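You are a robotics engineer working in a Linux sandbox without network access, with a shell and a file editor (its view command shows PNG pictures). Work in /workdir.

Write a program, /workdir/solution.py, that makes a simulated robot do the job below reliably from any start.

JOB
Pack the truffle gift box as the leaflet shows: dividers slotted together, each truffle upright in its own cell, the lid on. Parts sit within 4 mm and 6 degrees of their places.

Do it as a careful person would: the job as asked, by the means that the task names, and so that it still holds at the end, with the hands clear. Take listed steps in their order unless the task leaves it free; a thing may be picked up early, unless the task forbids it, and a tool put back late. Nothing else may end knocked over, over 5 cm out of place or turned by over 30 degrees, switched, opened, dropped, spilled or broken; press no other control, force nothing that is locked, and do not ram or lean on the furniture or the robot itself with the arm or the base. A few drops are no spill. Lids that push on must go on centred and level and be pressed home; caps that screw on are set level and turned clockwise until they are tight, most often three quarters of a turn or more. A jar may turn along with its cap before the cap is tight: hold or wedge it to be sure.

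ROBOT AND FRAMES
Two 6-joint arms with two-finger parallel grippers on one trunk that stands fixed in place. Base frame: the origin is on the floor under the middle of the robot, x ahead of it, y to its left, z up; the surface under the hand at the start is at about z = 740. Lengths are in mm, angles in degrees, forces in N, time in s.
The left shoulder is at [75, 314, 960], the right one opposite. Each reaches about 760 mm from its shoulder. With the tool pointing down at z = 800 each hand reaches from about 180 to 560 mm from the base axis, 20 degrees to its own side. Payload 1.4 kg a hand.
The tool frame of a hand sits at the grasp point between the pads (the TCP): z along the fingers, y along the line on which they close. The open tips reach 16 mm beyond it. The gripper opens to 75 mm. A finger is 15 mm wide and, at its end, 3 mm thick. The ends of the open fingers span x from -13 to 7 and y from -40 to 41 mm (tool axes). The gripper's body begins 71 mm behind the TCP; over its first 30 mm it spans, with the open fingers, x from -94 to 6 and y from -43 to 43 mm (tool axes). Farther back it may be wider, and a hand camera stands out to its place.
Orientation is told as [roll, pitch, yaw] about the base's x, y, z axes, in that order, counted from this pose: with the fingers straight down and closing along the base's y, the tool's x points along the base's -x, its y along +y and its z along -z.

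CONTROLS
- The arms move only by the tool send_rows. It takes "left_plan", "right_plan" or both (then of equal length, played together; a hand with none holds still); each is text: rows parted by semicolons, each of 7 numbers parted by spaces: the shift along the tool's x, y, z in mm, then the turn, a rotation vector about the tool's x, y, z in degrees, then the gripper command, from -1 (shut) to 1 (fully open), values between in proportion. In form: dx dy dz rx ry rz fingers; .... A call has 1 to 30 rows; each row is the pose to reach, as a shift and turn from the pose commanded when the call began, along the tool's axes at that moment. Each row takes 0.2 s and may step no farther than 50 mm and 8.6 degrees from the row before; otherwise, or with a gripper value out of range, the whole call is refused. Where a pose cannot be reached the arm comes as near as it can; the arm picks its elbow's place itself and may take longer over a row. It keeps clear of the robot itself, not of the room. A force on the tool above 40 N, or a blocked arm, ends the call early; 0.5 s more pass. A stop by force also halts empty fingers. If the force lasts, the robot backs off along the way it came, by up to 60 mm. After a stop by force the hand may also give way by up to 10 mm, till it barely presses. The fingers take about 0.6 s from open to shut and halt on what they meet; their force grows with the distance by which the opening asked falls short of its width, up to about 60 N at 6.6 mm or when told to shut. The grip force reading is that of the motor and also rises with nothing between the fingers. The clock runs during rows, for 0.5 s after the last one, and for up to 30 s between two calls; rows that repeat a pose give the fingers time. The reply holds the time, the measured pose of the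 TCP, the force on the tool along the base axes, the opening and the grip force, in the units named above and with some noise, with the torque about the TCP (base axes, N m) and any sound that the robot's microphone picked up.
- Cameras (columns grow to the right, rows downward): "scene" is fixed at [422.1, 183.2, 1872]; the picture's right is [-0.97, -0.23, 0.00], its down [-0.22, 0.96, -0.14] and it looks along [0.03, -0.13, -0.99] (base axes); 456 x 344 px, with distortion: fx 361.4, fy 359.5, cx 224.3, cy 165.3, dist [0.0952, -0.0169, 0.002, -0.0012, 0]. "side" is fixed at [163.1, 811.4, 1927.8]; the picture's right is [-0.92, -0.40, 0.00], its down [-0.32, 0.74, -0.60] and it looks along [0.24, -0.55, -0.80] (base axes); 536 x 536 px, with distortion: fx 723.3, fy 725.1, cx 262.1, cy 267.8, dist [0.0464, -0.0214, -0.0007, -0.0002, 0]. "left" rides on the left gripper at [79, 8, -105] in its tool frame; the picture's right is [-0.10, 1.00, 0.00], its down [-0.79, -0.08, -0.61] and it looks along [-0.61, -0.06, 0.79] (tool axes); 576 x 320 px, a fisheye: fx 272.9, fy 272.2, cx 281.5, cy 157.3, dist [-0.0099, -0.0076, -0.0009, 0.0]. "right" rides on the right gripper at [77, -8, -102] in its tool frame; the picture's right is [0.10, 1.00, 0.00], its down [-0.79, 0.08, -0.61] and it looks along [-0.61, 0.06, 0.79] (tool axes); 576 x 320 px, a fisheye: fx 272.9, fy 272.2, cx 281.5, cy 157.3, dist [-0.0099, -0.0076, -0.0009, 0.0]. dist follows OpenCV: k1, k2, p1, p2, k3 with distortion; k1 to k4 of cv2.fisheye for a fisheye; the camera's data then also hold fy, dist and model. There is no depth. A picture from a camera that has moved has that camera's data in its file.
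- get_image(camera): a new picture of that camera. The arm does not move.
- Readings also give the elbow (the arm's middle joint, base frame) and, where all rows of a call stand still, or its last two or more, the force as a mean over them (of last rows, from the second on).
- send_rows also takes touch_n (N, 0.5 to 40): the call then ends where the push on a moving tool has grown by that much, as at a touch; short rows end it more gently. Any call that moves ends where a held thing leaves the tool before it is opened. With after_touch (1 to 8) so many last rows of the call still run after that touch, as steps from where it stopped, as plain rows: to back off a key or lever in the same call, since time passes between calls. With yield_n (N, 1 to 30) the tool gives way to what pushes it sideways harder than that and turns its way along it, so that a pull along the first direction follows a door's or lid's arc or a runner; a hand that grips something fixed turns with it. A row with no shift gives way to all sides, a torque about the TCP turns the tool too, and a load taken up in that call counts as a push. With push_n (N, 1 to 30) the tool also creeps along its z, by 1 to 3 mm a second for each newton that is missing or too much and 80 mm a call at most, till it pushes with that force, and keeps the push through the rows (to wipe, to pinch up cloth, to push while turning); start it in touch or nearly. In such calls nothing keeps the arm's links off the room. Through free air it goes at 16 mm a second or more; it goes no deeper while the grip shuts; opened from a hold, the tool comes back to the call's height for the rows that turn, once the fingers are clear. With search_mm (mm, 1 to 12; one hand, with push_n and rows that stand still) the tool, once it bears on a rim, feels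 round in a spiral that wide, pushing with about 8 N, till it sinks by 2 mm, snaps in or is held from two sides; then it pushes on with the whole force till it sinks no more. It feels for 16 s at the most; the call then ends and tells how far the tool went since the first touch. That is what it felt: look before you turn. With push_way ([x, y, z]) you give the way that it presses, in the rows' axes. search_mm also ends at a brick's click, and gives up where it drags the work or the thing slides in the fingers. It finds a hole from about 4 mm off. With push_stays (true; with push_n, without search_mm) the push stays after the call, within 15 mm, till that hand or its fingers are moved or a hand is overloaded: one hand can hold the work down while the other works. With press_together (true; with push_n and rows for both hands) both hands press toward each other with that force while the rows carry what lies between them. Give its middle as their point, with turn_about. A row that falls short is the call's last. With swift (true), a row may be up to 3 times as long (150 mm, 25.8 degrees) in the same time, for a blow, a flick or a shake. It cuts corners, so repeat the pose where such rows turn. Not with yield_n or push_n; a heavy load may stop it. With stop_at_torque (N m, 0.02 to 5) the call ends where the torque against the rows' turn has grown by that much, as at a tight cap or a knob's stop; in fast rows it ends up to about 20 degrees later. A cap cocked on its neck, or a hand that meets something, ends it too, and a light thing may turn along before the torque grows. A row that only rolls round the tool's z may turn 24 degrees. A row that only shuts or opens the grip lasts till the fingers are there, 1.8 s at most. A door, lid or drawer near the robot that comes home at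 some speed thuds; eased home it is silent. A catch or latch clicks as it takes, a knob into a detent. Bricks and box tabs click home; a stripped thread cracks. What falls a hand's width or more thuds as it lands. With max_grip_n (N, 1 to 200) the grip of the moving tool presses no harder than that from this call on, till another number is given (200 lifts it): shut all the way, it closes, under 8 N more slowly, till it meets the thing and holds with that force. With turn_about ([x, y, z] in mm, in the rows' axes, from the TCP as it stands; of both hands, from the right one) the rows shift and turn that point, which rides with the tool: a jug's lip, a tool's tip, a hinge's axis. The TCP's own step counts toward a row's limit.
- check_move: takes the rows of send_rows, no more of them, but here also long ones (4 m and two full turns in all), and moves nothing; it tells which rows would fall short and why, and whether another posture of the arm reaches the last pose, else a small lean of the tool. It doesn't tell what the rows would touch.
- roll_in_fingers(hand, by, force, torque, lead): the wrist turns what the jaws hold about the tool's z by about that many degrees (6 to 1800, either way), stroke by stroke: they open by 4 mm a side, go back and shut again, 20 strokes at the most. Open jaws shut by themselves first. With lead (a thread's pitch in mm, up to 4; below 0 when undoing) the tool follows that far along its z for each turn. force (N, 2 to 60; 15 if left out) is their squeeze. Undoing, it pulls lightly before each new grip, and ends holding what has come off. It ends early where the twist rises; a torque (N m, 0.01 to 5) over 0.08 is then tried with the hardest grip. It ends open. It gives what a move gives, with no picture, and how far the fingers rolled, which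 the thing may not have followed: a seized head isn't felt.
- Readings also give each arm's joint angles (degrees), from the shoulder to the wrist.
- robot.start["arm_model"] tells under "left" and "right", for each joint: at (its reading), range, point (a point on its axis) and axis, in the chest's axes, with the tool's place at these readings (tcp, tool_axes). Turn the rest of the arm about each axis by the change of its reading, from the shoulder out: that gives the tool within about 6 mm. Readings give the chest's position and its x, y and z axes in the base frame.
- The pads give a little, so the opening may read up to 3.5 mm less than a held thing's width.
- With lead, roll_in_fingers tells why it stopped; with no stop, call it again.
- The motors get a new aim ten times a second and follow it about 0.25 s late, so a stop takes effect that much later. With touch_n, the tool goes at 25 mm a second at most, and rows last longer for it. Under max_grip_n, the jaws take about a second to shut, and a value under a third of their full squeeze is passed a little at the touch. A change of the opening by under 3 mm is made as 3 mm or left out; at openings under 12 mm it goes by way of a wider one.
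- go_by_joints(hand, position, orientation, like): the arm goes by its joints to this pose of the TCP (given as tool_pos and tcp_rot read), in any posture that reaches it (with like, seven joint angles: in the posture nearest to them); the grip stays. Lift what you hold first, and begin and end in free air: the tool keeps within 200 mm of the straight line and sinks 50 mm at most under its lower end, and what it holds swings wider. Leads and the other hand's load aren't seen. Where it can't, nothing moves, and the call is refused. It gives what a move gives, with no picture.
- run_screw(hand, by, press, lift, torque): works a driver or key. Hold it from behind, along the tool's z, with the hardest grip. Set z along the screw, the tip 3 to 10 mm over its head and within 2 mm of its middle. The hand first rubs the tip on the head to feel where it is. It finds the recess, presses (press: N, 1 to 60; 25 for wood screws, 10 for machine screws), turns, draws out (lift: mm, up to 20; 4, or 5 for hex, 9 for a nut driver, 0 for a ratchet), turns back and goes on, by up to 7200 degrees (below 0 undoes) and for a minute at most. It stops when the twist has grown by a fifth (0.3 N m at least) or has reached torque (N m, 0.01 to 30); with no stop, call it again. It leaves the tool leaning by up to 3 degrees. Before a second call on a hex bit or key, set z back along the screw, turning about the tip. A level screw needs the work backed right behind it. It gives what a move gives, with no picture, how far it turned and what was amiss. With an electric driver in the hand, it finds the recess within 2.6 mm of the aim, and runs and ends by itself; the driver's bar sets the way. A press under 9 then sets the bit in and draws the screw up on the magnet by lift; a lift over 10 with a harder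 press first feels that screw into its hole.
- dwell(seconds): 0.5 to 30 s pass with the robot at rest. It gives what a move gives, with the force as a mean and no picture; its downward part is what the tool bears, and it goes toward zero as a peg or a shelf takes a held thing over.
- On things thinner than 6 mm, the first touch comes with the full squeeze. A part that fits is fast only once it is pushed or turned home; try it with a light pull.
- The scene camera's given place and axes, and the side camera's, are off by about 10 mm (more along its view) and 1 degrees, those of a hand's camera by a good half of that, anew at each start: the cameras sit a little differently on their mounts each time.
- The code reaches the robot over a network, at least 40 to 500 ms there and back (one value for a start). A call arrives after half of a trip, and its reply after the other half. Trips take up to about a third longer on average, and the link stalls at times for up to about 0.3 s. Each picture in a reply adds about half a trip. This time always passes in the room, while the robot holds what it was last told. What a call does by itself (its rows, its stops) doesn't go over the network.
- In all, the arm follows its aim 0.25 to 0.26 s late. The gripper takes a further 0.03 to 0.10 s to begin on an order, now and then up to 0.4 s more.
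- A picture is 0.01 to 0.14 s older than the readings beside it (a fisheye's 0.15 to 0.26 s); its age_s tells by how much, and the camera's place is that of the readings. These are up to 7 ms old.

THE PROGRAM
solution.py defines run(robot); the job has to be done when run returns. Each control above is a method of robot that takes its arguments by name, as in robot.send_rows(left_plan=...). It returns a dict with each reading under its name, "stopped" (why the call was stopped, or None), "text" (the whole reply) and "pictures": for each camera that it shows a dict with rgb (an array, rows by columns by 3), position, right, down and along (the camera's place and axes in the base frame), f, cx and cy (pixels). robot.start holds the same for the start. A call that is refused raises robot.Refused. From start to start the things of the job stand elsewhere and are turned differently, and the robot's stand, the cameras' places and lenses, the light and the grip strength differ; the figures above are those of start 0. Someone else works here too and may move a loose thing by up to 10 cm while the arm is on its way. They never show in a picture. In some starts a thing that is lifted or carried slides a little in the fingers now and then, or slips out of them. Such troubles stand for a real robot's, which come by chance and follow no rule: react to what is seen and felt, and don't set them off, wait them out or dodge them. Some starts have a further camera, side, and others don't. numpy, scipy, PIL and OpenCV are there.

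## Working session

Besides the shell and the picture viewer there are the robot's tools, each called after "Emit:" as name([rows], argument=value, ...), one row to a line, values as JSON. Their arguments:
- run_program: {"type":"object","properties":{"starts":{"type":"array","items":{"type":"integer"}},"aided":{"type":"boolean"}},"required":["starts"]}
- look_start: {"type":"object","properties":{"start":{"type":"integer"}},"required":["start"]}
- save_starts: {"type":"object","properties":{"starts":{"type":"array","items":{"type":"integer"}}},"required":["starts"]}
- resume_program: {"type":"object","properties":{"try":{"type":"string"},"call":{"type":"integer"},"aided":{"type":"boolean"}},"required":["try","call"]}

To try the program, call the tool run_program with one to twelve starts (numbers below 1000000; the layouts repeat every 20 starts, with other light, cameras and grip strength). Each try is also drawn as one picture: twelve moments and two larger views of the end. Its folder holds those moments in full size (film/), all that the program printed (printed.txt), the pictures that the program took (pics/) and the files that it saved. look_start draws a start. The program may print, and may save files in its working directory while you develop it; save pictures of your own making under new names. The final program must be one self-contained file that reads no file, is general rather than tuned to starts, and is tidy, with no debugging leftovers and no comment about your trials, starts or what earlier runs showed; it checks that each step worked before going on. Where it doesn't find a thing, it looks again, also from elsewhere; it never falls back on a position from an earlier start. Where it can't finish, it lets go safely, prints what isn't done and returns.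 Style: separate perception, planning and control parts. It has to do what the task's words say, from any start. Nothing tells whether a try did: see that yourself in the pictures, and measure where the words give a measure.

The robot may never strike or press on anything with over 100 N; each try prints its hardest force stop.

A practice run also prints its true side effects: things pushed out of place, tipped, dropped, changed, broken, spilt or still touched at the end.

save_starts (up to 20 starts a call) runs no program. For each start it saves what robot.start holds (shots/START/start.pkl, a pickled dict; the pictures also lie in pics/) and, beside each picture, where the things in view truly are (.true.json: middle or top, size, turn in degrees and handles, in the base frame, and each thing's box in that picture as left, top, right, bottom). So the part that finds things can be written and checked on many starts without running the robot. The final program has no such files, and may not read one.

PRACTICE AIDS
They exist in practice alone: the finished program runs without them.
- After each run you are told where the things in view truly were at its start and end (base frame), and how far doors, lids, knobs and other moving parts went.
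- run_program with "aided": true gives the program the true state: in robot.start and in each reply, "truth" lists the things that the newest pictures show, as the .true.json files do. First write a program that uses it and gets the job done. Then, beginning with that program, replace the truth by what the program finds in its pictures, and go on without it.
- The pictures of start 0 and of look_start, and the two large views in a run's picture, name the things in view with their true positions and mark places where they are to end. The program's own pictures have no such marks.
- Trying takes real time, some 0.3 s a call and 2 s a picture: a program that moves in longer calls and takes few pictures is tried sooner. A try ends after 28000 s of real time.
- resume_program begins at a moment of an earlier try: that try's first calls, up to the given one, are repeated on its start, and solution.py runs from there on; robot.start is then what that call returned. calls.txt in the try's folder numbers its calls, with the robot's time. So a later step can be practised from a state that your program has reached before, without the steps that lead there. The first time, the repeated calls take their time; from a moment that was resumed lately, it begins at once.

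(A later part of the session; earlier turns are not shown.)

```bash
cd /workdir; cat src/45_eye.py src/50_survey.py src/55_plan.py
```

```text
class Thing:
    """A loose part; place is its pose on the site where it stands, held that in the tool frame."""

    def __init__(self, kind, shape, place):
        self.kind, self.shape, self.place, self.held = kind, shape, place, None


class Site:
    """A tray, the box or the lid, with the things that stand on or in it."""

    def __init__(self, name, shape, where=None):
        self.name, self.shape, self.pose, self.things = name, shape, where, []

    def take_pose(self, found):
        """Takes a rough new pose, unless it only confirms the old one."""
        if self.pose is None:
            self.pose = found
        elif apart(self.pose, found) > 25 or abs(wrap(heading(self.pose) - heading(found), 180)) > 6:
            self.pose = facing(found, heading(self.pose))

    def distance(self, thing):
        """How far ahead of the robot the thing stands."""
        return (self.pose @ thing.place)[0, 3]

    def parts(self, without=None):
        return [(thing.shape, thing.place) for thing in self.things if thing is not without]

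    def sights(self, view, eye, placer, others):
        parts, sights = [(self.shape, np.eye(4))] + self.parts(), []
        for channel in {view.suited_to(shape): None for shape, _ in parts}:
            own = [part for part in parts if view.suited_to(part[0]) is channel]
            rest = [part for part in parts if view.suited_to(part[0]) is not channel]
            sights.append((channel, visible_edges(own, eye, rest + list(others)), placer))
        return sights

    def fit(self, thing, views, spread=(2, 2, 1)):
        """Fits the thing's place to the views; returns how much of its outline they confirm.

        The spread is (along, across, turn). A card may also lean; its top is what counts.
        """
        others = self.parts(thing) + [(self.shape, np.eye(4))]
        top, free = shift(z=CARD_HEIGHT - 4), np.eye(6)[[0, 1, 5, 3]]
        spread = np.array([*spread, 2.0]) * ((1, 1, 0.001, 0.001) if thing.shape is TRUFFLE else 1)

        def placed(x):
            return thing.place @ top @ twist(x @ free) @ inverse(top)

        def prepared(x):
            T = placed(x)
            return Fit([(view.suited_to(thing.shape), visible_edges([(thing.shape, T)], view.pose[:3, 3], others).moved(inverse(T)),
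                         lambda x, back=inverse(view.pose): back @ placed(x)) for view in views], spread, x, slack=1.3)

        fit = prepared(np.zeros(4))
        fit = fit.search(draws=600, finalists=3) if max(spread) > 2 else fit.refine((4, 3))
        fit = prepared(fit.x).refine((3, 2))
        note("fit", thing.kind, fit.support, fit.x, fit=fit if len(views) == 1 else None)
        if fit.support > 0.4:
            thing.place = thing.place @ planar(fit.x)
        return fit.support


# How far a look may correct (the site's shift, its turn, the hand's height, its lean).
NEAR, FAR, UNKNOWN = (4, 1.5, 2.5, 0.7), (35, 10, 4, 1), (18, 4, 5, 3.5)


class Eye:
    """The camera on one hand. What it sees of a site also corrects that hand's height and lean."""

    def __init__(self, robot, arm):
        self.robot, self.arm = robot, arm
        self.mount = self.told_mount = inverse(arm.read_pose) @ View(robot.start["pictures"][arm.hand]).pose

    def picture(self):
        view = View(self.robot.get_image(camera=self.arm.hand)["pictures"][self.arm.hand])
        self.arm.read_pose = view.pose @ inverse(self.told_mount)
        return view

    def fit_mount(self, shots):
        """Finds how the camera sits from pictures of the fingers, (view, opening) each."""
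        back = inverse(self.mount)
        fit = Fit([(view, finger_edges(opening), lambda x: twist(x) @ back) for view, opening in shots],
                  (4, 4, 8, 0.6, 0.6, 0.6)).search()
        note("mount", self.arm.hand, fit.support, fit.x)
        if fit.support > 0.7:
            self.mount = inverse(twist(fit.x) @ back)
        return fit.support > 0.7

    def view(self):
        """A picture with the gripper left out, posed in the tool frame."""
        view = self.picture()
        for hull in hand_hulls(self.arm.opening):
            view.hide(apply(inverse(self.mount), hull), 3)
        view.pose = self.mount
        return view

    def look(self, site, spreads=(NEAR, FAR), covers=(), keep=True, least=0.42):
        """Takes a picture and finds the site in it; returns the view, posed in the site's frame, or None.

        covers lists what else hides a part of the site, as (shape, pose in the site's frame).
        A hand that presses on something is bent: then don't keep the corrections.
        """
        view = self.view()
        hand, back, start, load = self.arm.pose, inverse(self.mount), site.pose, self.arm.load

        def change(x):
            return x[..., 3:] @ np.eye(6)[[2, 3, 4]]

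        def placer(x):
            return back @ inverse(displaced(hand, change(x))) @ start @ planar(x)

        def prepared(x, spread):
            camera = inverse(placer(x))
            others = list(covers) + ([(load.shape, camera @ back @ load.held)] if load else [])
            return Fit(site.sights(view, camera[:3, 3], placer, others), np.array(spread)[[0, 0, 1, 2, 3, 3]],
                       x, slack=1.75 if site.shape is TRAY else 1.0)

        best = None
        for spread in spreads:
            x = prepared(np.zeros(6), spread).search(draws=int(np.clip(250 * spread[0], 800, 9000))).x
            fit = prepared(x, spread).refine((3, 2))
            if best is None or fit.support > best.support + 0.03:
                best = fit
            if best.support > 0.66:
                break
        note("locate", self.arm.hand, site.name, best.support, best.x, fit=best)
        if best.support < least:
            return None
        view.pose = inverse(placer(best.x))
        if keep:
            site.pose = start @ planar(best.x)
            self.arm.correct(change(best.x))
        return view

    def hand_in(self, view):
        """The tool's pose in the frame that the view is posed in."""
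        return view.pose @ inverse(self.mount)

    def in_hand(self, view, shape, guess, spread):
        """The pose of the held thing in the tool frame, or None if it isn't there."""
        start = inverse(self.mount) @ guess
        edges = visible_edges([(shape, np.eye(4))], inverse(start)[:3, 3])
        fit = Fit([(view, edges, lambda x: start @ twist(x))], spread).search(draws=800)
        note("in_hand", fit.support, fit.x, fit.deviation, fit=fit)
        return guess @ twist(fit.x) if fit.support > 0.45 else None

    def card_in_hand(self, view, shape, guess):
        """The same for a card, which shows edge on: where its gold ends tells how it lies lengthwise."""
        offsets, width = np.arange(-16, 20, 0.25), 12
        line = apply(inverse(self.mount) @ guess, np.outer(offsets - shape.half, (1, 0, 0)))
        at = view.pixels(line)
        gold = np.convolve(view.golden.colours(at)[:, 0] - DULL, np.ones(width) / width, "same")
        rise = (np.roll(gold, -width // 2) - np.roll(gold, width // 2)) * view.shows(at)
        end = width + rise[width:-width].argmax()
        note("card", offsets[end], rise[end], np.median(gold[end:]))
        level = np.median(gold[end:])
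        if level < 15:
            return None
        return guess @ shift(offsets[end]) if rise[end] > 0.55 * level else guess

    def learn(self, site, sightings):
        """Fits the arm's errors to sightings of the site: (pose read, the site's pose in the tool frame) each."""
        arm, start = self.arm, site.pose

        def misfit(x):
            arm.set_errors(x[:3], x[3:6])
            hands = [arm.true_pose(read) for read, _ in sightings]
            seen = [start @ planar(x[6:]) @ inverse(relative) for _, relative in sightings]
            drift = np.mean([hand[:3, 3] - read[:3, 3] for hand, (read, _) in zip(hands, sightings)], 0)
            return np.concatenate([difference(a, b) / (1, 1, 1.5, 0.3, 0.3, 0.3) for a, b in zip(hands, seen)]
                                  + [x[:3] / 4, drift / (1, 1, 10)])

        x = least_squares(misfit, np.zeros(9), x_scale=(1, 1, 1, 3, 3, 3, 3, 3, 1), ftol=1e-4).x
        worst = np.abs(misfit(x)).max()
        note("learn", arm.hand, x, float(worst))
        site.pose = start @ planar(x[6:])
        return worst < 4


FLAVOURS = ("carob", "coconut", "raspberry")
GRID_STEP = 2.5


def ground_grid(margin):
    """Points on a tray and on the table round it, in the tray's frame."""
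    x, y = (np.arange(-half - margin, half + margin, GRID_STEP) for half in TRAY_SIZE[:2])
    x, y = np.meshgrid(x, y)
    return np.stack([x, y, TRAY_SIZE[2] * ((np.abs(x) < TRAY_SIZE[0]) & (np.abs(y) < TRAY_SIZE[1]))], -1)


def tray_colour(view):
    colours, shown = view.sample(ground_grid(-5)[::4, ::4])
    return np.median(colours[shown], 0) if shown.sum() > 20 else np.full(3, 100.0)


def flavour(views, place):
    """A truffle's kind by the colour of its top, against the tray's grey."""
    top = np.array([[(x, y, TRUFFLE_MIDDLE + 8) for x in (-4, 0, 4) for y in (-4, 0, 4)]])
    seen = []
    for view in views:
        colours, shown = view.sample(top + place[:3, 3])
        seen += list(colours[shown] / tray_colour(view))
    if not seen:
        return None
    red, green, blue = np.median(seen, 0)
    note("colour", np.array([red, green, blue]), red / green, blue / green)
    if red < 1.2 * green:
        return "coconut" if green > 0.9 else None
    return "raspberry" if blue > 1.02 * green else "carob" if blue > 0.63 * green else None


def find_truffles(tray, views, margin):
    grid = ground_grid(margin)
    total, count = 0.0, 0.0
    for view in views:
        points, tangents = (part[..., 3:-2, :] for part in Truffle.rims(grid + Truffle.CENTRE, view.pose[:3, 3], 18))
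        T = inverse(view.pose)
        at, normals = view.outline(apply(T, points), rotate(T, tangents))
        shown = view.shows(at)
        total += (view.edge_response(at, normals, False, 2) * shown).mean(-1)
        count += shown.mean(-1)
    scores = total / np.maximum(count, min(1.6, 0.7 * len(views)))
    for card in tray.things:
        if isinstance(card.shape, Divider):
            along, across, _ = np.moveaxis(np.abs(apply(inverse(card.place), grid)), -1, 0)
            scores[(along < card.shape.half + 5) & (across < TRUFFLE_RADIUS - 2)] = 0
    for _ in range(20):
        best = np.unravel_index(scores.argmax(), scores.shape)
        if scores[best] < 0.3:
            break
        note("peak", float(scores[best]), grid[best])
        scores[np.linalg.norm(grid - grid[best], axis=-1) < 1.7 * TRUFFLE_RADIUS] = 0
        thing = Thing("truffle", TRUFFLE, pose(grid[best]))
        if tray.fit(thing, views) > 0.55:
            thing.kind = flavour(views, thing.place)
            if thing.kind:
                tray.things.append(thing)


def find_dividers(tray, views):
    grid = ground_grid(0)
    column = grid[:, :, None] + np.outer((3, 7, 11, 15, 19), (0, 0, 1))
    gold, count = 0.0, 0.0
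    for view in views:
        colours, shown = view.sample(column)
        share = np.clip((yellowness(colours) - yellowness(tray_colour(view)) - 0.06) / 0.12, 0, 1)
        gold += (share * shown).mean(-1)
        count += shown.mean(-1)
    gold = (gold / np.maximum(count, 0.8)).astype(np.float32)
    yaws = np.arange(0, 180, 3.0)
    half = int(SHORT_DIVIDER.half / GRID_STEP)
    bar = np.zeros((2 * half + 1,) * 2, np.float32)
    bar[half] = 1 / len(bar)
    bars = [cv2.warpAffine(bar, cv2.getRotationMatrix2D((half, half), -yaw, 1), bar.shape) for yaw in yaws]
    for _ in range(8):
        scores = np.array([cv2.filter2D(gold, -1, bar, borderType=cv2.BORDER_CONSTANT) for bar in bars])
        k, row, column = np.unravel_index(scores.argmax(), scores.shape)
        if scores[k, row, column] < 0.33:
            break
        place = flat_pose(*grid[row, column], yaws[k])
        along, across = np.moveaxis(apply(inverse(place), grid)[..., :2], -1, 0)
        strip = (np.abs(across) < 4) & (np.abs(along) < 125) & (gold > 0.6 * scores[k, row, column])
        first, last = np.percentile(along[strip], (2, 98))
        gold[(np.abs(across) < 25) & (np.abs(along) < 125)] = 0
        kind, shape = ("long divider", LONG_DIVIDER) if last - first > 127 else ("short divider", SHORT_DIVIDER)
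        thing = Thing(kind, shape, place @ shift((first + last) / 2))
        note("bar", float(scores[k, row, column]), place[:3, 3], yaws[k], float(last - first))
        if last - first > 90 and tray.fit(thing, views, (5, 1.5, 1)) > 0.25:
            tray.things.append(thing)


# ======================================================================
# Planning
# ======================================================================

WORK_PLACE = (400.0, 10.0)
CLEAR = BOX_SIZE[2] + 26                      # a carried card's foot above the table
IN_CELL = 2 * TRUFFLE_RADIUS + 2.5             # an opening that frees a truffle and still fits a cell
IN_PLANE = np.array([1, 0, 1, 0, 1, 0])        # how a card can move between the pads
WINDOW = (RIB_TOP + BOX_SIZE[2]) / 2          # between the dividers' tops and the box's rim


def parking_pose(side):
    return tool_pose((280, 310 * side, TABLE_Z + 130))


def at_work_place(box):
    return np.hypot(*(box.pose[:2, 3] - WORK_PLACE)) < 50 and abs(wrap(heading(box.pose) - 90, 180)) < 20


def bearing(arm, T):
    x, y = T[:2, 3] - arm.chain.root[:2]
    return np.degrees(np.arctan2(y, x))


def facing(T, direction):
    """The pose of a thing that is alike end for end, with its x axis as near to the direction as can be."""
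    return T @ turn(z=180) if abs(wrap(heading(T) - direction)) > 90 else T


def facing_on(site, place, direction):
    return inverse(site.pose) @ facing(site.pose @ place, direction)


def tips_at(point, yaw=0.0, pitch=0.0, roll=0.0):
    """The tool pose that has its fingertips at the point."""
    return tool_pose(point, yaw, pitch, roll) @ shift(z=-FINGERTIP)


def least_lean(arm, make, most=45):
    """Of the poses make(angle), that with the least angle which the arm reaches."""
    return next((make(angle) for angle in range(0, most, 2) if arm.reaches(make(angle))), make(most))


def viewpoint(arm, site, ahead, aside, height, yaw=0.0, pitch=10.0):
    """A tool pose near the site, told as the arm faces it."""
    frame = flat_pose(*site.pose[:2, 3], TABLE_Z, bearing(arm, site.pose))
    return least_lean(arm, lambda more: frame @ tool_pose((ahead, aside, height), yaw, pitch + more))


def watching_pose(arm, box):
    """Beside the box, clear of the other hand."""
    x, y = box.pose[:2, 3]
    return tool_pose((x - 10, y + 185 * arm.side, TABLE_Z + 125), -25 * arm.side, 16)


def wall_grip(arm, end, depth):
    """The tool pose that pinches the box's wall at this end, in that end's frame."""
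    wall = (BOX_SIZE[0] - BOX_WALL / 2, 0, BOX_SIZE[2] - depth)
    return inverse(end) @ least_lean(arm, lambda pitch: end @ tips_at(wall, -90 * arm.side, 18 + pitch))


def card_grip(card, along=0.0, depth=9.0, pitch=0.0, roll=0.0):
    """The tool pose whose fingers straddle a standing card's top."""
    return card @ shift(along, 0, CARD_HEIGHT - depth / 2) @ tips_at((0, 0, 0), 0, pitch, roll) @ shift(z=depth / 2)


def card_pinch(shape):
    """How a card is held, in its own frame; the end next to the camera stays in view."""
    return card_grip(np.eye(4), -24) if shape is LONG_DIVIDER else card_grip(np.eye(4), pitch=12)


def card_rest(shape, place):
    """Where a card can be stood askew in the box, to make it level in the fingers."""
    if shape is LONG_DIVIDER:
        return place @ turn(z=24)
    way = 1 if place[:2, 3] @ place[:2, 1] < 1 else -1
    return flat_pose(0, 0, BOX_WALL + CARD_HEIGHT, heading(place) + 45 * way)


def centred(held, point):
    """A thing's pose in the tool frame once the fingers have shut on this point of it."""
    return shift(y=-apply(held, point)[1]) @ held


def at_height(T, z):
    return shift(z=z - T[2, 3]) @ T


def truffle_grip(cell):
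    """How a truffle is held for this cell, in its own frame: the hand leans clear of the walls."""
    u, v = cell[:2, 3]
    corner = abs(u) > CELL and abs(v) > CELL / 2
    return tips_at(Truffle.CENTRE, pitch=20, roll=9 * np.sign(cell[:2, 3] @ cell[:2, 1]) * corner) @ shift(z=2.5)


def knob_grip(lid, pitch):
    return lid @ tips_at((0, 0, (KNOB_FOOT + KNOB_TOP) / 2), -90, pitch) @ shift(z=9)


def leaflet():
    """The parts in their order, as (kind, place in the box's frame)."""
    cells = {"carob": [(1.5, 1), (-1.5, 1), (1.5, -1), (-1.5, -1)],
             "coconut": [(1.5, 0), (-1.5, 0), (0.5, 1), (-0.5, -1)],
             "raspberry": [(0.5, 0), (-0.5, 0), (-0.5, 1), (0.5, -1)]}
    return ([("long divider", flat_pose(0, v * CELL, BOX_WALL, 0)) for v in (0.5, -0.5)]
            + [("short divider", flat_pose(u * CELL, 0, BOX_WALL, 90)) for u in (0, 1, -1)]
            + [(kind, flat_pose(u * CELL, v * CELL, BOX_WALL, 90 if v else 0)) for kind in FLAVOURS for u, v in cells[kind]])
```

```bash
cd /workdir; cat src/60_arm.py src/80_job.py
```

```text
# ======================================================================
# Control
# ======================================================================

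class Trouble(Exception):
    """A step that could not be done."""


class Arm:
    """One arm. Callers give true poses; the readings differ from them by errors that the eye finds."""

    OPEN = 74.8

    def __init__(self, robot, hand):
        self.robot, self.hand = robot, hand
        self.side = 1 if hand == "left" else -1
        self.chain = Kinematics(self.side)
        self.set_errors(np.zeros(3), np.zeros(3))
        self._take(robot.start)
        self.aim = self.read_pose
        self.asked_opening = self.OPEN
        self.eye = Eye(robot, self)
        self.load = self.site = None

    def _take(self, reply):
        turned = Rotation.from_euler("xyz", reply[self.hand + "_tcp_rot"], degrees=True).as_matrix()
        self.read_pose = pose(reply[self.hand + "_tool_pos"], turned @ FINGERS_DOWN)
        self.opening = reply[self.hand + "_gripper_width"]
        self.force = np.array(reply[self.hand + "_ft_force"])
        self.reply = reply

    def set_errors(self, wrist, drift):
        self.offsets = np.concatenate([np.zeros(3), wrist])
        self.drift, self.lean = np.array(drift, float), np.eye(3)
        self.corrections = {}

    def attend(self, site):
        """The errors differ with the posture, so each site keeps its own corrections."""
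        self.corrections[self.site] = self.drift, self.lean
        self.site = site
        self.drift, self.lean = self.corrections.get(site, (self.drift, self.lean))

    def correct(self, change):
        self.drift = self.drift + change[:3]
        self.lean = rot(change[3:]) @ self.lean

    def true_pose(self, read):
        T = self.chain.forward(self.chain.solve(read)[0] + self.offsets)
        return pose(T[:3, 3] + self.drift, self.lean @ T[:3, :3])

    def joints_for(self, T):
        q, spare = self.chain.solve(pose(T[:3, 3] - self.drift, self.lean.T @ T[:3, :3]))
        return q - self.offsets, spare

    def reaches(self, T, spare=12.0):
        """Whether the pose leaves the elbow bent, both as it is read and as it truly is."""
        q, left = self.joints_for(T)
        return min(left, self.chain.solve(T)[1]) >= spare and bool(np.all((q > self.chain.LOW) & (q < self.chain.HIGH)))

    @property
    def pose(self):
        return self.true_pose(self.read_pose)

    @property
    def goal(self):
        """Where the tool would be if nothing touched it."""
        return self.true_pose(self.aim)

    def swing_to(self, goal):
        """A long move through free air, by the joints."""
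        read = self.chain.forward(self.joints_for(goal)[0])
        angles = Rotation.from_matrix(read[:3, :3] @ FINGERS_DOWN).as_euler("xyz", degrees=True)
        self._take(self.robot.go_by_joints(hand=self.hand, position=read[:3, 3].tolist(), orientation=angles.tolist()))
        self.aim = read if np.linalg.norm(difference(read, self.read_pose)) < 10 else self.read_pose

    def _path(self, goals, step):
        """Joint angles, row by row: the tool goes straight while the wrist turns evenly."""
        here, path = self.goal, []
        for goal in goals:
            start, end = self.joints_for(here)[0], self.joints_for(goal)[0]
            change = difference(goal, here)
            turning = max(np.linalg.norm(change[3:]), abs(end[5] + end[0] - start[5] - start[0]))
            count = int(np.ceil(max(np.linalg.norm(change[:3]) / step, turning / min(6.0, step / 2.5), 0.5)))
            for share in np.arange(1, count + 1) / count:
                R = self.true_pose(self.chain.forward(start + share * (end - start)))[:3, :3]
                path.append(self.chain.forward(self.joints_for(pose(here[:3, 3] + share * change[:3], R))[0]))
            here = goal
        return path

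    def move(self, *goals, step=35.0, opening=None, rest=2, touching=False, **options):
        """Goes through the goals; touching tells that the hand may end short of them.

        A move that ends in free air also corrects the estimate of where the motors aim.
        """
        path = self._path(goals, step) or [self.aim]
        path += [path[-1]] * rest
        if opening is not None:
            self.asked_opening = opening
        while path:
            part, path = path[:28], path[28:]
            fingers = np.clip(2 * self.asked_opening / self.OPEN - 1, -1, 1)
            rows = [" ".join("%.3f" % v for v in (*untwist(inverse(self.aim) @ T), fingers)) for T in part]
            self._take(self.robot.send_rows(**{self.hand + "_plan": "; ".join(rows)}, **options))
            self.aim = part[-1]
            miss = difference(self.read_pose, self.aim)
            note("move", self.hand, self.pose[:3, 3], miss, self.force, self.opening, self.reply["stopped"])
            if self.reply["stopped"]:
                self.aim = self.read_pose
                raise Trouble("the %s arm was stopped: %s" % (self.hand, self.reply["stopped"]))
        if goals and not touching:
            short = np.linalg.norm(miss[:3])
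            self.aim = displaced(self.aim, miss * (0.5 if short < 6 else 1.0))
            if short > 25:
                raise Trouble("the %s arm doesn't get there" % self.hand)

    def settle(self, goal, within=0.7, tries=4):
        """Goes to the goal and works off what the joints' friction leaves."""
        for _ in range(tries):
            self.move(goal, step=15.0, rest=1)
            miss = difference(self.pose, goal)
            if np.linalg.norm(miss[:3]) < within and np.linalg.norm(miss[3:]) < 0.6 * within:
                break

    def rise(self, by, **options):
        self.move(shift(z=by) @ self.goal, **options)

    def fingers(self, opening, rest=3, **options):
        self.move(opening=opening, rest=rest, **options)

    def let_go(self, opening):
        self.fingers(opening)
        self.load = None

    def park(self):
        """Goes up and back to the arm's own side, unless it is there."""
        here, goal = self.pose, parking_pose(self.side)
        if np.linalg.norm(difference(here, goal)) > 20:
            self.move(at_height(here, max(here[2, 3], TABLE_Z + 110)), goal)

    def see(self, site, *spreads, **options):
        view = self.eye.look(site, spreads or (NEAR, FAR), **options)
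        if not view:
            raise Trouble("lost sight of the " + site.name)
        return view

    def carrying_to(self, place):
        """The tool pose that has the load at this place."""
        return place @ inverse(self.load.held)


class Packer:
    """The job, step by step. A step that runs into trouble is begun again after a fresh look round."""

    TRIES = 4

    def __init__(self, robot):
        self.robot = robot
        self.left, self.right = self.arms = [Arm(robot, hand) for hand in ("left", "right")]
        self.box, self.lid = Site("box", BOX), Site("lid", LID)
        self.trays = {arm: Site(arm.hand + " tray", TRAY) for arm in self.arms}
        self.homes = {}
        self.allowance = 0.5
        self.steps = self.plan()

    def plan(self):
        """The steps, as (name, function, its arguments)."""
        return ([("wake the %s arm" % arm.hand, wake, arm) for arm in (self.right, self.left)]
                + [("bring the box within reach", self.look_round)]
                + [("calibrate the %s arm" % arm.hand, self.calibrate, arm) for arm in self.arms]
                + [("place a " + kind, self.transfer, kind, place) for kind, place in leaflet()]
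                + [("push the %s tray back" % arm.hand, self.tidy, arm) for arm in self.arms]
                + [("put the lid on", self.close_box)])

    def work(self):
        while self.steps:
            checkpoint(self)
            name, step, *arguments = self.steps[0]
            for attempt in range(self.TRIES):
                try:
                    if attempt:
                        self.recover()
                    step(*arguments)
                    break
                except Trouble as trouble:
                    print("Trouble (%s): %s" % (name, trouble))
                    note("TROUBLE", name, trouble)
            else:
                return
            self.steps.pop(0)

    def use(self, arm):
        """Gives the work space to this arm."""
        for other in self.arms:
            if other is not arm:
                other.park()
        return arm

    def take_overview(self):
        """Finds the sites with the fixed cameras; a site keeps the pose that a hand's camera gave it, if they agree."""
        self.use(None)
        sites = {"box": self.box, "lid": self.lid, "left": self.trays[self.left], "right": self.trays[self.right]}
        for camera in ("scene", "side", "scene"):
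            if sites and camera in self.robot.start["pictures"]:
                for name, found in overview(View(self.robot.get_image(camera=camera)["pictures"][camera])).items():
                    if found is not None and name in sites:
                        sites.pop(name).take_pose(found)
        for site in sites.values():
            if site.pose is None:
                raise Trouble("can't find the " + site.name)

    def look_round(self):
        self.take_overview()
        arm = self.use(self.right if self.left.load else self.left)
        for _ in range(3):
            find(arm, self.box)
            if at_work_place(self.box):
                return
            fetch_box(arm, self.box)
        raise Trouble("the box doesn't come along")

    def recover(self):
        for arm in self.arms:
            if not arm.load and arm.asked_opening < 14:
                arm.fingers(16)
            arm.aim = arm.read_pose
            arm.park()
            if arm.load:
                check_load(arm, arm.eye.view())
            self.trays[arm].things = []
        self.look_round()

    def calibrate(self, arm):
        calibrate(self.use(arm), self.box)

    def choose(self, kind):
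        """The nearest loose part of this kind, and the arm that has it on its tray."""
        def choices():
            return [(arm, thing) for arm, tray in self.trays.items() for thing in tray.things if thing.kind == kind]

        for arm in sorted(self.arms, key=lambda arm: len(self.trays[arm].things)):
            if not choices():
                survey(self.use(arm), self.trays[arm])
                self.homes.setdefault(arm, self.trays[arm].pose)
        if not choices():
            raise Trouble("can't find a " + kind)
        return min(choices(), key=lambda choice: self.trays[choice[0]].distance(choice[1]))

    def transfer(self, kind, place):
        if any(apart(thing.place, place) < 10 and thing.kind == kind for thing in self.box.things):
            return
        arm = next((arm for arm in self.arms if arm.load), None)
        arm, thing = (arm, arm.load) if arm else self.choose(kind)
        tray, place = self.trays[self.use(arm)], facing_on(self.box, place, -45 * arm.side)
        if thing.shape is not TRUFFLE:
            if not arm.load:
                pull_tray(arm, tray, thing)
                take_card(arm, tray, thing)
            set_card(arm, self.box, place)
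            return
        if not arm.load:
            thing.place = thing.place @ turn(z=bearing(arm, tray.pose @ thing.place) - heading(tray.pose @ thing.place))
            take_truffle(arm, tray, thing, truffle_grip(place), 46)
        for tries_left in (2, 1, 0):
            miss = set_truffle(arm, self.box, place, self.allowance)
            far = np.hypot(*miss) > 2.8
            self.allowance = np.clip(self.allowance - (0.7 if far else 0.25) * miss[0], -2.5, 2.5)
            if not far or not tries_left:
                return
            take_truffle(arm, self.box, thing, truffle_grip(place), IN_CELL)

    def tidy(self, arm):
        if arm in self.homes and apart(self.trays[arm].pose, self.homes[arm]) > 30:
            return_tray(self.use(arm), self.trays[arm], self.homes[arm])

    def close_box(self):
        arm, watcher = self.right, self.left
        if not arm.load:
            take_lid(self.use(arm), self.lid)
        watcher.park()
        watcher.attend(self.box)
        watcher.move(watching_pose(watcher, self.box), opening=Arm.OPEN)
        see_box(watcher, self.box)
        set_lid(arm, watcher, self.box)

    def withdraw(self):
        self.use(None)


def run(robot):
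    packer = Packer(robot)
    packer.work()
    packer.withdraw()
    for name, *_ in packer.steps:
        print("Not done:", name)
```

```bash
cd /workdir; cat src/70_skills.py
```

```text
def wake(arm):
    """Parks the arm and finds how its camera sits."""
    arm.swing_to(parking_pose(arm.side))
    for yaw in (0, -25, 25):
        arm.move(parking_pose(arm.side) @ turn(z=yaw * arm.side))
        shots = []
        for opening in (20, 45, Arm.OPEN):
            arm.fingers(opening)
            shots.append((arm.eye.picture(), arm.opening))
        if arm.eye.fit_mount(shots):
            break


def find(arm, site):
    """Looks for the box or the lid from one side after the other."""
    arm.attend(site)
    for ahead, aside, height, yaw in ((-80, 0, 110, 0), (-110, 50, 160, -20), (-110, -50, 160, 20)):
        arm.move(viewpoint(arm, site, ahead, aside, height, yaw, 20), opening=Arm.OPEN)
        if arm.eye.look(site, (UNKNOWN, FAR), least=0.55):
            return
    raise Trouble("can't find the " + site.name)


def fetch_box(arm, box):
    """Draws the box to the work place by an end wall."""
    end = inverse(box.pose) @ facing(box.pose, 90 * arm.side)
    depth, opening = (9, 14) if box.things else (12, 30)
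    grip = end @ wall_grip(arm, box.pose @ end, depth)
    for height in (45, 18):
        arm.move(shift(z=height) @ box.pose @ grip, opening=opening)
        arm.see(box)
    arm.move(box.pose @ grip, step=15, touching=True)
    arm.fingers(2.5, rest=4)
    box.pose = flat_pose(*WORK_PLACE, TABLE_Z, 90 * arm.side) @ inverse(end)
    arm.move(shift(z=1) @ box.pose @ grip, step=15, touching=True)
    arm.fingers(min(opening, 20))
    arm.move(shift(z=50) @ arm.pose)


def calibrate(arm, box):
    """Learns the arm's errors by looking at the box from three sides."""
    sightings = []
    arm.attend(box)
    for ahead, aside, height, yaw in ((-60, 0, 110, 0), (-20, 55, 90, -35), (-20, -55, 90, 35)):
        arm.move(viewpoint(arm, box, ahead, aside, height, yaw), opening=Arm.OPEN)
        arm.see(box, *((NEAR, UNKNOWN) if sightings else (UNKNOWN, FAR)))
        sightings.append((arm.read_pose, inverse(arm.pose) @ box.pose))
        if not arm.eye.learn(box, sightings):
            arm.set_errors(np.zeros(3), np.zeros(3))
            raise Trouble("the looks at the box don't agree")


def survey(arm, tray):
    """Finds the dividers and the truffles on the tray and next to it."""
    tray.things, views = [], []
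    arm.attend(tray)
    for ahead, aside, yaw in ((-90, 50, -45), (-125, 0, 0), (-90, -50, 45)):
        arm.move(viewpoint(arm, tray, ahead, aside, 130, yaw), opening=Arm.OPEN)
        view = arm.eye.look(tray, [(4, 1, 1.5, 0.4) if views else (18, 2.5, 1.5, 0.4)])
        views += [view] if view else []
    if not views:
        raise Trouble("can't find the " + tray.name)
    find_dividers(tray, views)
    find_truffles(tray, views, 40)
    note("survey", [(t.kind[:3], *(tray.pose @ t.place)[:2, 3].round().astype(int).tolist()) for t in tray.things])


def aim_at(arm, site, thing, grip, heights, opening):
    """Comes down over a thing, looking at each height; grip is the tool's pose in the thing's frame."""
    arm.attend(site)
    for height in heights:
        arm.move(shift(z=height) @ site.pose @ thing.place @ grip, opening=opening)
        if site.fit(thing, [arm.see(site, NEAR)], (4, 3, 1)) < 0.45:
            raise Trouble("lost sight of the " + thing.kind)


def pull_tray(arm, tray, wanted):
    """Draws the tray near by a divider, till the hand can take all of them upright."""
    def reach_with(card, way, spare):
        return arm.reaches(shift(-way) @ tray.pose @ card.place @ card_pinch(card.shape), spare)

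    cards = sorted((thing for thing in tray.things if isinstance(thing.shape, Divider)), key=tray.distance)
    for card in cards:
        card.place = facing_on(tray, card.place, -90 * arm.side)
    if reach_with(wanted, 0, 10):
        return
    way = next((way for way in range(0, 200, 10) if reach_with(cards[-1], way, 22)), None)
    if way is None:
        raise Trouble("can't reach the " + wanted.kind)
    start = tray.pose @ cards[0].place
    hook = inverse(start) @ least_lean(arm, lambda roll: card_grip(start, depth=11, roll=roll * arm.side))
    aim_at(arm, tray, cards[0], hook, (70, 25), 18)
    start = tray.pose @ cards[0].place
    arm.move(start @ hook, step=15)
    # The wrist bends under the pull and would lift the card, so the path sinks.
    end = card_grip(shift(-way - 35, -8 * arm.side) @ start, depth=20)
    arm.move(shift(-30, 0, -8) @ start @ hook, end, step=10, touching=True)
    arm.move(shift(6) @ card_grip(flat_pose(*arm.pose[:2, 3], start[2, 3], heading(start)), depth=18), step=10, touching=True)
    tray.pose = shift(*(arm.pose[:2, 3] - start[:2, 3]) + (3, 0)) @ tray.pose
    arm.rise(45)
    arm.see(tray, (8, 3, 2, 0.5))
    note("pulled", tray.pose[:3, 3], heading(tray.pose), truth("long"))


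def return_tray(arm, tray, home):
    """Pushes the tray back to where it stood, with a fingertip on each side of its near edge's middle."""
    arm.attend(tray)
    for _ in range(3):
        if apart(tray.pose, home) < 30:
            return
        near = inverse(tray.pose) @ facing(tray.pose, 0)
        push = near @ tips_at((-TRAY_SIZE[0], 0, 2), pitch=10)
        start, end = tray.pose @ push, facing(home, heading(tray.pose)) @ push
        arm.move(shift(-14, 0, 70) @ start, shift(-14, 0, 20) @ start, opening=Arm.OPEN)
        arm.move(shift(-14) @ start, shift(15) @ start, shift(25) @ end, step=10, touching=True)
        tray.pose = shift(*(arm.pose[:2, 3] - start[:2, 3])) @ tray.pose
        arm.move(shift(-20) @ arm.pose, shift(-20, 0, 70) @ arm.pose, viewpoint(arm, tray, -125, 0, 130))
        arm.see(tray, (10, 4, 1.5, 0.4))
        note("pushed", tray.pose[:3, 3], heading(tray.pose), home[:3, 3], heading(home))
    raise Trouble("the %s doesn't slide back" % tray.name)


def see_box(arm, box, **options):
    view = arm.see(box, **options)
    if not at_work_place(box):
        raise Trouble("the box has moved")
    return view


def offset(arm, box, place, **options):
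    """Looks how far the load is from a place in the box, along that place's axes."""
    miss = untwist(inverse(place) @ arm.eye.hand_in(see_box(arm, box, **options)) @ arm.load.held)
    note("offset", miss, truth("box"), truth(arm.load.kind, box.pose @ place))
    return miss


def check_load(arm, view):
    """Finds whether the load is still in the fingers, and how it lies there now."""
    load = arm.load
    if isinstance(load.shape, Divider):
        held = arm.eye.card_in_hand(view, load.shape, load.held)
    elif arm.opening < 16:
        held = None
    elif load.shape is TRUFFLE:
        held = arm.eye.in_hand(view, TRUFFLE, load.held, (2, 0.3, 2, 0.01, 0.01, 0.01))
        held = load.held if held is None else held
    else:
        held = load.held
    if held is None:
        arm.load = None
        raise Trouble("the %s isn't in the fingers" % load.kind)
    load.held = held


def take_card(arm, site, card):
    grip = card_pinch(card.shape)
    aim_at(arm, site, card, grip, (45, 14), 14)
    arm.settle(site.pose @ card.place @ grip, within=1.2)
    error = untwist(inverse(site.pose @ card.place) @ arm.pose @ inverse(grip))
    card.held = inverse(twist(error * IN_PLANE) @ grip)
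    arm.fingers(0, rest=6, max_grip_n=30)
    site.things.remove(card)
    arm.load = card
    arm.rise(12, step=4, rest=0, touching=True)
    arm.rise(45)


def level_card(arm, box, rest):
    """Stands the card on something flat, so that it turns level in the fingers."""
    card = arm.load
    arm.move(arm.carrying_to(box.pose @ at_height(rest, CLEAR)))
    check_load(arm, see_box(arm, box))
    arm.move(arm.carrying_to(box.pose @ at_height(rest, WINDOW + 12)), arm.carrying_to(box.pose @ shift(z=-7) @ rest),
             step=10, touching=True)
    believed = arm.eye.hand_in(see_box(arm, box, keep=False)) @ card.held
    level = flat_pose(*believed[:2, 3], rest[2, 3], heading(believed))
    note("level", untwist(inverse(believed) @ level), truth(card.kind, box.pose @ rest))
    card.held = card.held @ twist(untwist(inverse(believed) @ level) * IN_PLANE)
    arm.move(arm.carrying_to(box.pose @ at_height(rest, WINDOW + 2)), step=10)
    see_box(arm, box)


def set_card(arm, box, place):
    """Turns the card straight between the walls, which centre it lengthwise, and slots it home."""
    card = arm.load
    arm.attend(box)
    for aside in (0, 0, 1.5, -1.5):
        level_card(arm, box, card_rest(card.shape, place))
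        above = at_height(place, WINDOW) @ shift(y=aside)
        arm.move(arm.carrying_to(box.pose @ above), step=10, touching=True)
        for _ in range(4):
            along, across, up, _, _, yaw = offset(arm, box, above)
            card.held = card.held @ shift(np.clip(along, -1, 1) - along)
            if abs(across) + card.shape.half * abs(np.radians(yaw)) < 1.2:
                break
            arm.move(arm.carrying_to(box.pose @ above) @ inverse(arm.pose) @ arm.goal, step=8, touching=True)
        arm.rise(-16 - up, step=4, touching=True)
        if arm.pose[2, 3] < arm.carrying_to(box.pose @ above)[2, 3] - 10:
            arm.rise(-17, step=4, touching=True)
            if offset(arm, box, place, keep=False)[2] < 4:
                break
        arm.move(*(arm.carrying_to(box.pose @ at_height(above, z)) for z in (WINDOW, CLEAR)), step=8, touching=True)
    else:
        raise Trouble("the %s doesn't go home" % card.kind)
    arm.let_go(16)
    box.things.append(Thing(card.kind, LONG_SEATED if card.shape is LONG_DIVIDER else SHORT_SEATED, place))
    arm.rise(50)


def take_truffle(arm, site, truffle, grip, opening):
    aim_at(arm, site, truffle, grip, (30,), opening)
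    for _ in range(3):
        arm.move(site.pose @ truffle.place @ grip, step=10)
        view = arm.see(site, NEAR)
        if site.fit(truffle, [view]) < 0.45:
            raise Trouble("lost sight of the " + truffle.kind)
        miss = difference(inverse(truffle.place) @ arm.eye.hand_in(view), grip)
        note("reach", miss)
        if np.all(np.abs(miss[:3]) < (2.0, 2.5, 1.3)):
            break
    else:
        if np.any(np.abs(miss[:3]) > 4):
            raise Trouble("can't get at the " + truffle.kind)
    truffle.held = centred(inverse(arm.eye.hand_in(view)) @ truffle.place, Truffle.CENTRE)
    arm.fingers(0, rest=7, max_grip_n=4)
    site.things.remove(truffle)
    arm.load = truffle
    arm.rise(60, step=15, rest=0, touching=True)


def set_truffle(arm, box, place, allowance):
    """Lowers the truffle into its cell, aiming off by the allowance; returns how far off it came to stand."""
    truffle = arm.load
    arm.attend(box)
    arm.move(arm.carrying_to(box.pose @ shift(z=48) @ place))
    check_load(arm, see_box(arm, box))
    for aside in (0, 0, 1.5, -1.5):
        target = place @ shift(allowance, aside)
        arm.settle(arm.carrying_to(box.pose @ target @ shift(z=24)), within=1.2, tries=2)
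        if np.hypot(*offset(arm, box, target)[:2]) > 1.2:
            arm.settle(arm.carrying_to(box.pose @ target @ shift(z=24)), within=1.0, tries=3)
        down = arm.carrying_to(box.pose @ target @ shift(z=4))
        arm.move(down, step=10, touching=True)
        if arm.pose[2, 3] < down[2, 3] + 5:
            break
    else:
        raise Trouble("the %s doesn't go into its cell" % truffle.kind)
    if apart(arm.pose, down) > 1.5:
        arm.move(displaced(down, difference(down, arm.pose) * (0.7, 0.7, 0, 0, 0, 0)), touching=True)
    check_load(arm, None) if arm.opening < 16 else None
    arm.let_go(IN_CELL)
    truffle.place = place
    box.things.append(truffle)
    arm.rise(45, step=10)
    box.fit(truffle, [see_box(arm, box)], (3, 3, 1))
    note("placed", untwist(inverse(place) @ truffle.place)[:2], allowance, truth("box"), truth(truffle.kind, box.pose @ place))
    return (inverse(place) @ truffle.place)[:2, 3]


def take_lid(arm, site):
    find(arm, site)
    site.pose = facing(site.pose, 90)
    grip = inverse(site.pose) @ least_lean(arm, lambda pitch: knob_grip(site.pose, pitch))
    arm.move(shift(z=35) @ site.pose @ grip, opening=48)
    arm.see(site)
    arm.move(shift(z=20) @ site.pose @ grip)
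    arm.settle(site.pose @ grip, within=1.5)
    hand = arm.eye.hand_in(arm.see(site, NEAR, keep=False))
    note("knob", difference(hand, grip), tilt(grip))
    arm.fingers(0, rest=6, max_grip_n=45)
    arm.load = Thing("lid", LID, None)
    arm.load.held = centred(inverse(hand), (0, 0, KNOB_FOOT))
    arm.rise(70, step=15)
    check_load(arm, None)


def see_lid(watcher, box, guess, spread=(2, 2, 2, 1, 1, 1)):
    """The lid's pose in the box's frame."""
    view = watcher.see(box, (2, 0.7, 0.3, 0.1), NEAR, covers=[(LID, guess)])
    hand = watcher.eye.hand_in(view)
    seen = watcher.eye.in_hand(view, LID, inverse(hand) @ guess, spread)
    if seen is None:
        raise Trouble("lost sight of the lid")
    note("lid", untwist(hand @ seen), truth("box"), truth("lid"))
    return hand @ seen


def is_seated(lid, seat):
    miss = untwist(inverse(seat) @ lid)
    return np.hypot(*miss[:2]) < 3.5 and miss[2] < 2.8 and np.hypot(*miss[3:5]) < 1.3 and abs(miss[5]) < 2.5


def set_lid(arm, watcher, box):
    """Puts the lid on and presses it home, guided by the other hand's camera."""
    def moved(lid, goal, spread=(2, 2, 2, 1, 1, 1), touching=False):
        before = arm.pose
        if touching:
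            arm.move(goal, step=3, touching=True)
        else:
            arm.settle(goal, within=0.5)
        check_load(arm, None)
        return see_lid(watcher, box, inverse(box.pose) @ arm.pose @ inverse(before) @ box.pose @ lid, spread)

    seat = facing_on(box, shift(z=BOX_SIZE[2] - LID_SKIRT), 90)
    arm.attend(box)
    arm.move(*(arm.carrying_to(box.pose @ shift(z=z) @ seat) for z in (50, 25)))
    check_load(arm, None)
    lid = see_lid(watcher, box, shift(z=25) @ seat, (6, 6, 6, 3, 3, 3))
    for aside in ((0, 0), (0, 0), (0, 1), (0, -1), (1, 0), (-1, 0)):
        above = seat @ shift(*aside, LID_SKIRT + 4)
        for _ in range(4):
            lid = moved(lid, box.pose @ above @ inverse(box.pose @ lid) @ arm.pose)
            miss = untwist(inverse(above) @ lid)
            if np.abs(miss[:2]).max() + 1.5 * abs(miss[5]) < 0.8:
                break
        lid = moved(lid, shift(z=-LID_SKIRT - 8 - miss[2]) @ arm.goal, (2, 2, 3, 2, 2, 1), touching=True)
        if is_seated(lid, seat):
            break
        lid = moved(lid, shift(z=LID_SKIRT + 10) @ arm.goal, (2, 2, 3, 2, 2, 1), touching=True)
    else:
        raise Trouble("the lid doesn't go on")
    arm.rise(-10, step=3, touching=True)
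    arm.rise(11, touching=True)
    arm.let_go(48)
    arm.rise(70, step=15)
    if not is_seated(see_lid(watcher, box, seat), seat):
        raise Trouble("the lid didn't stay on")
```

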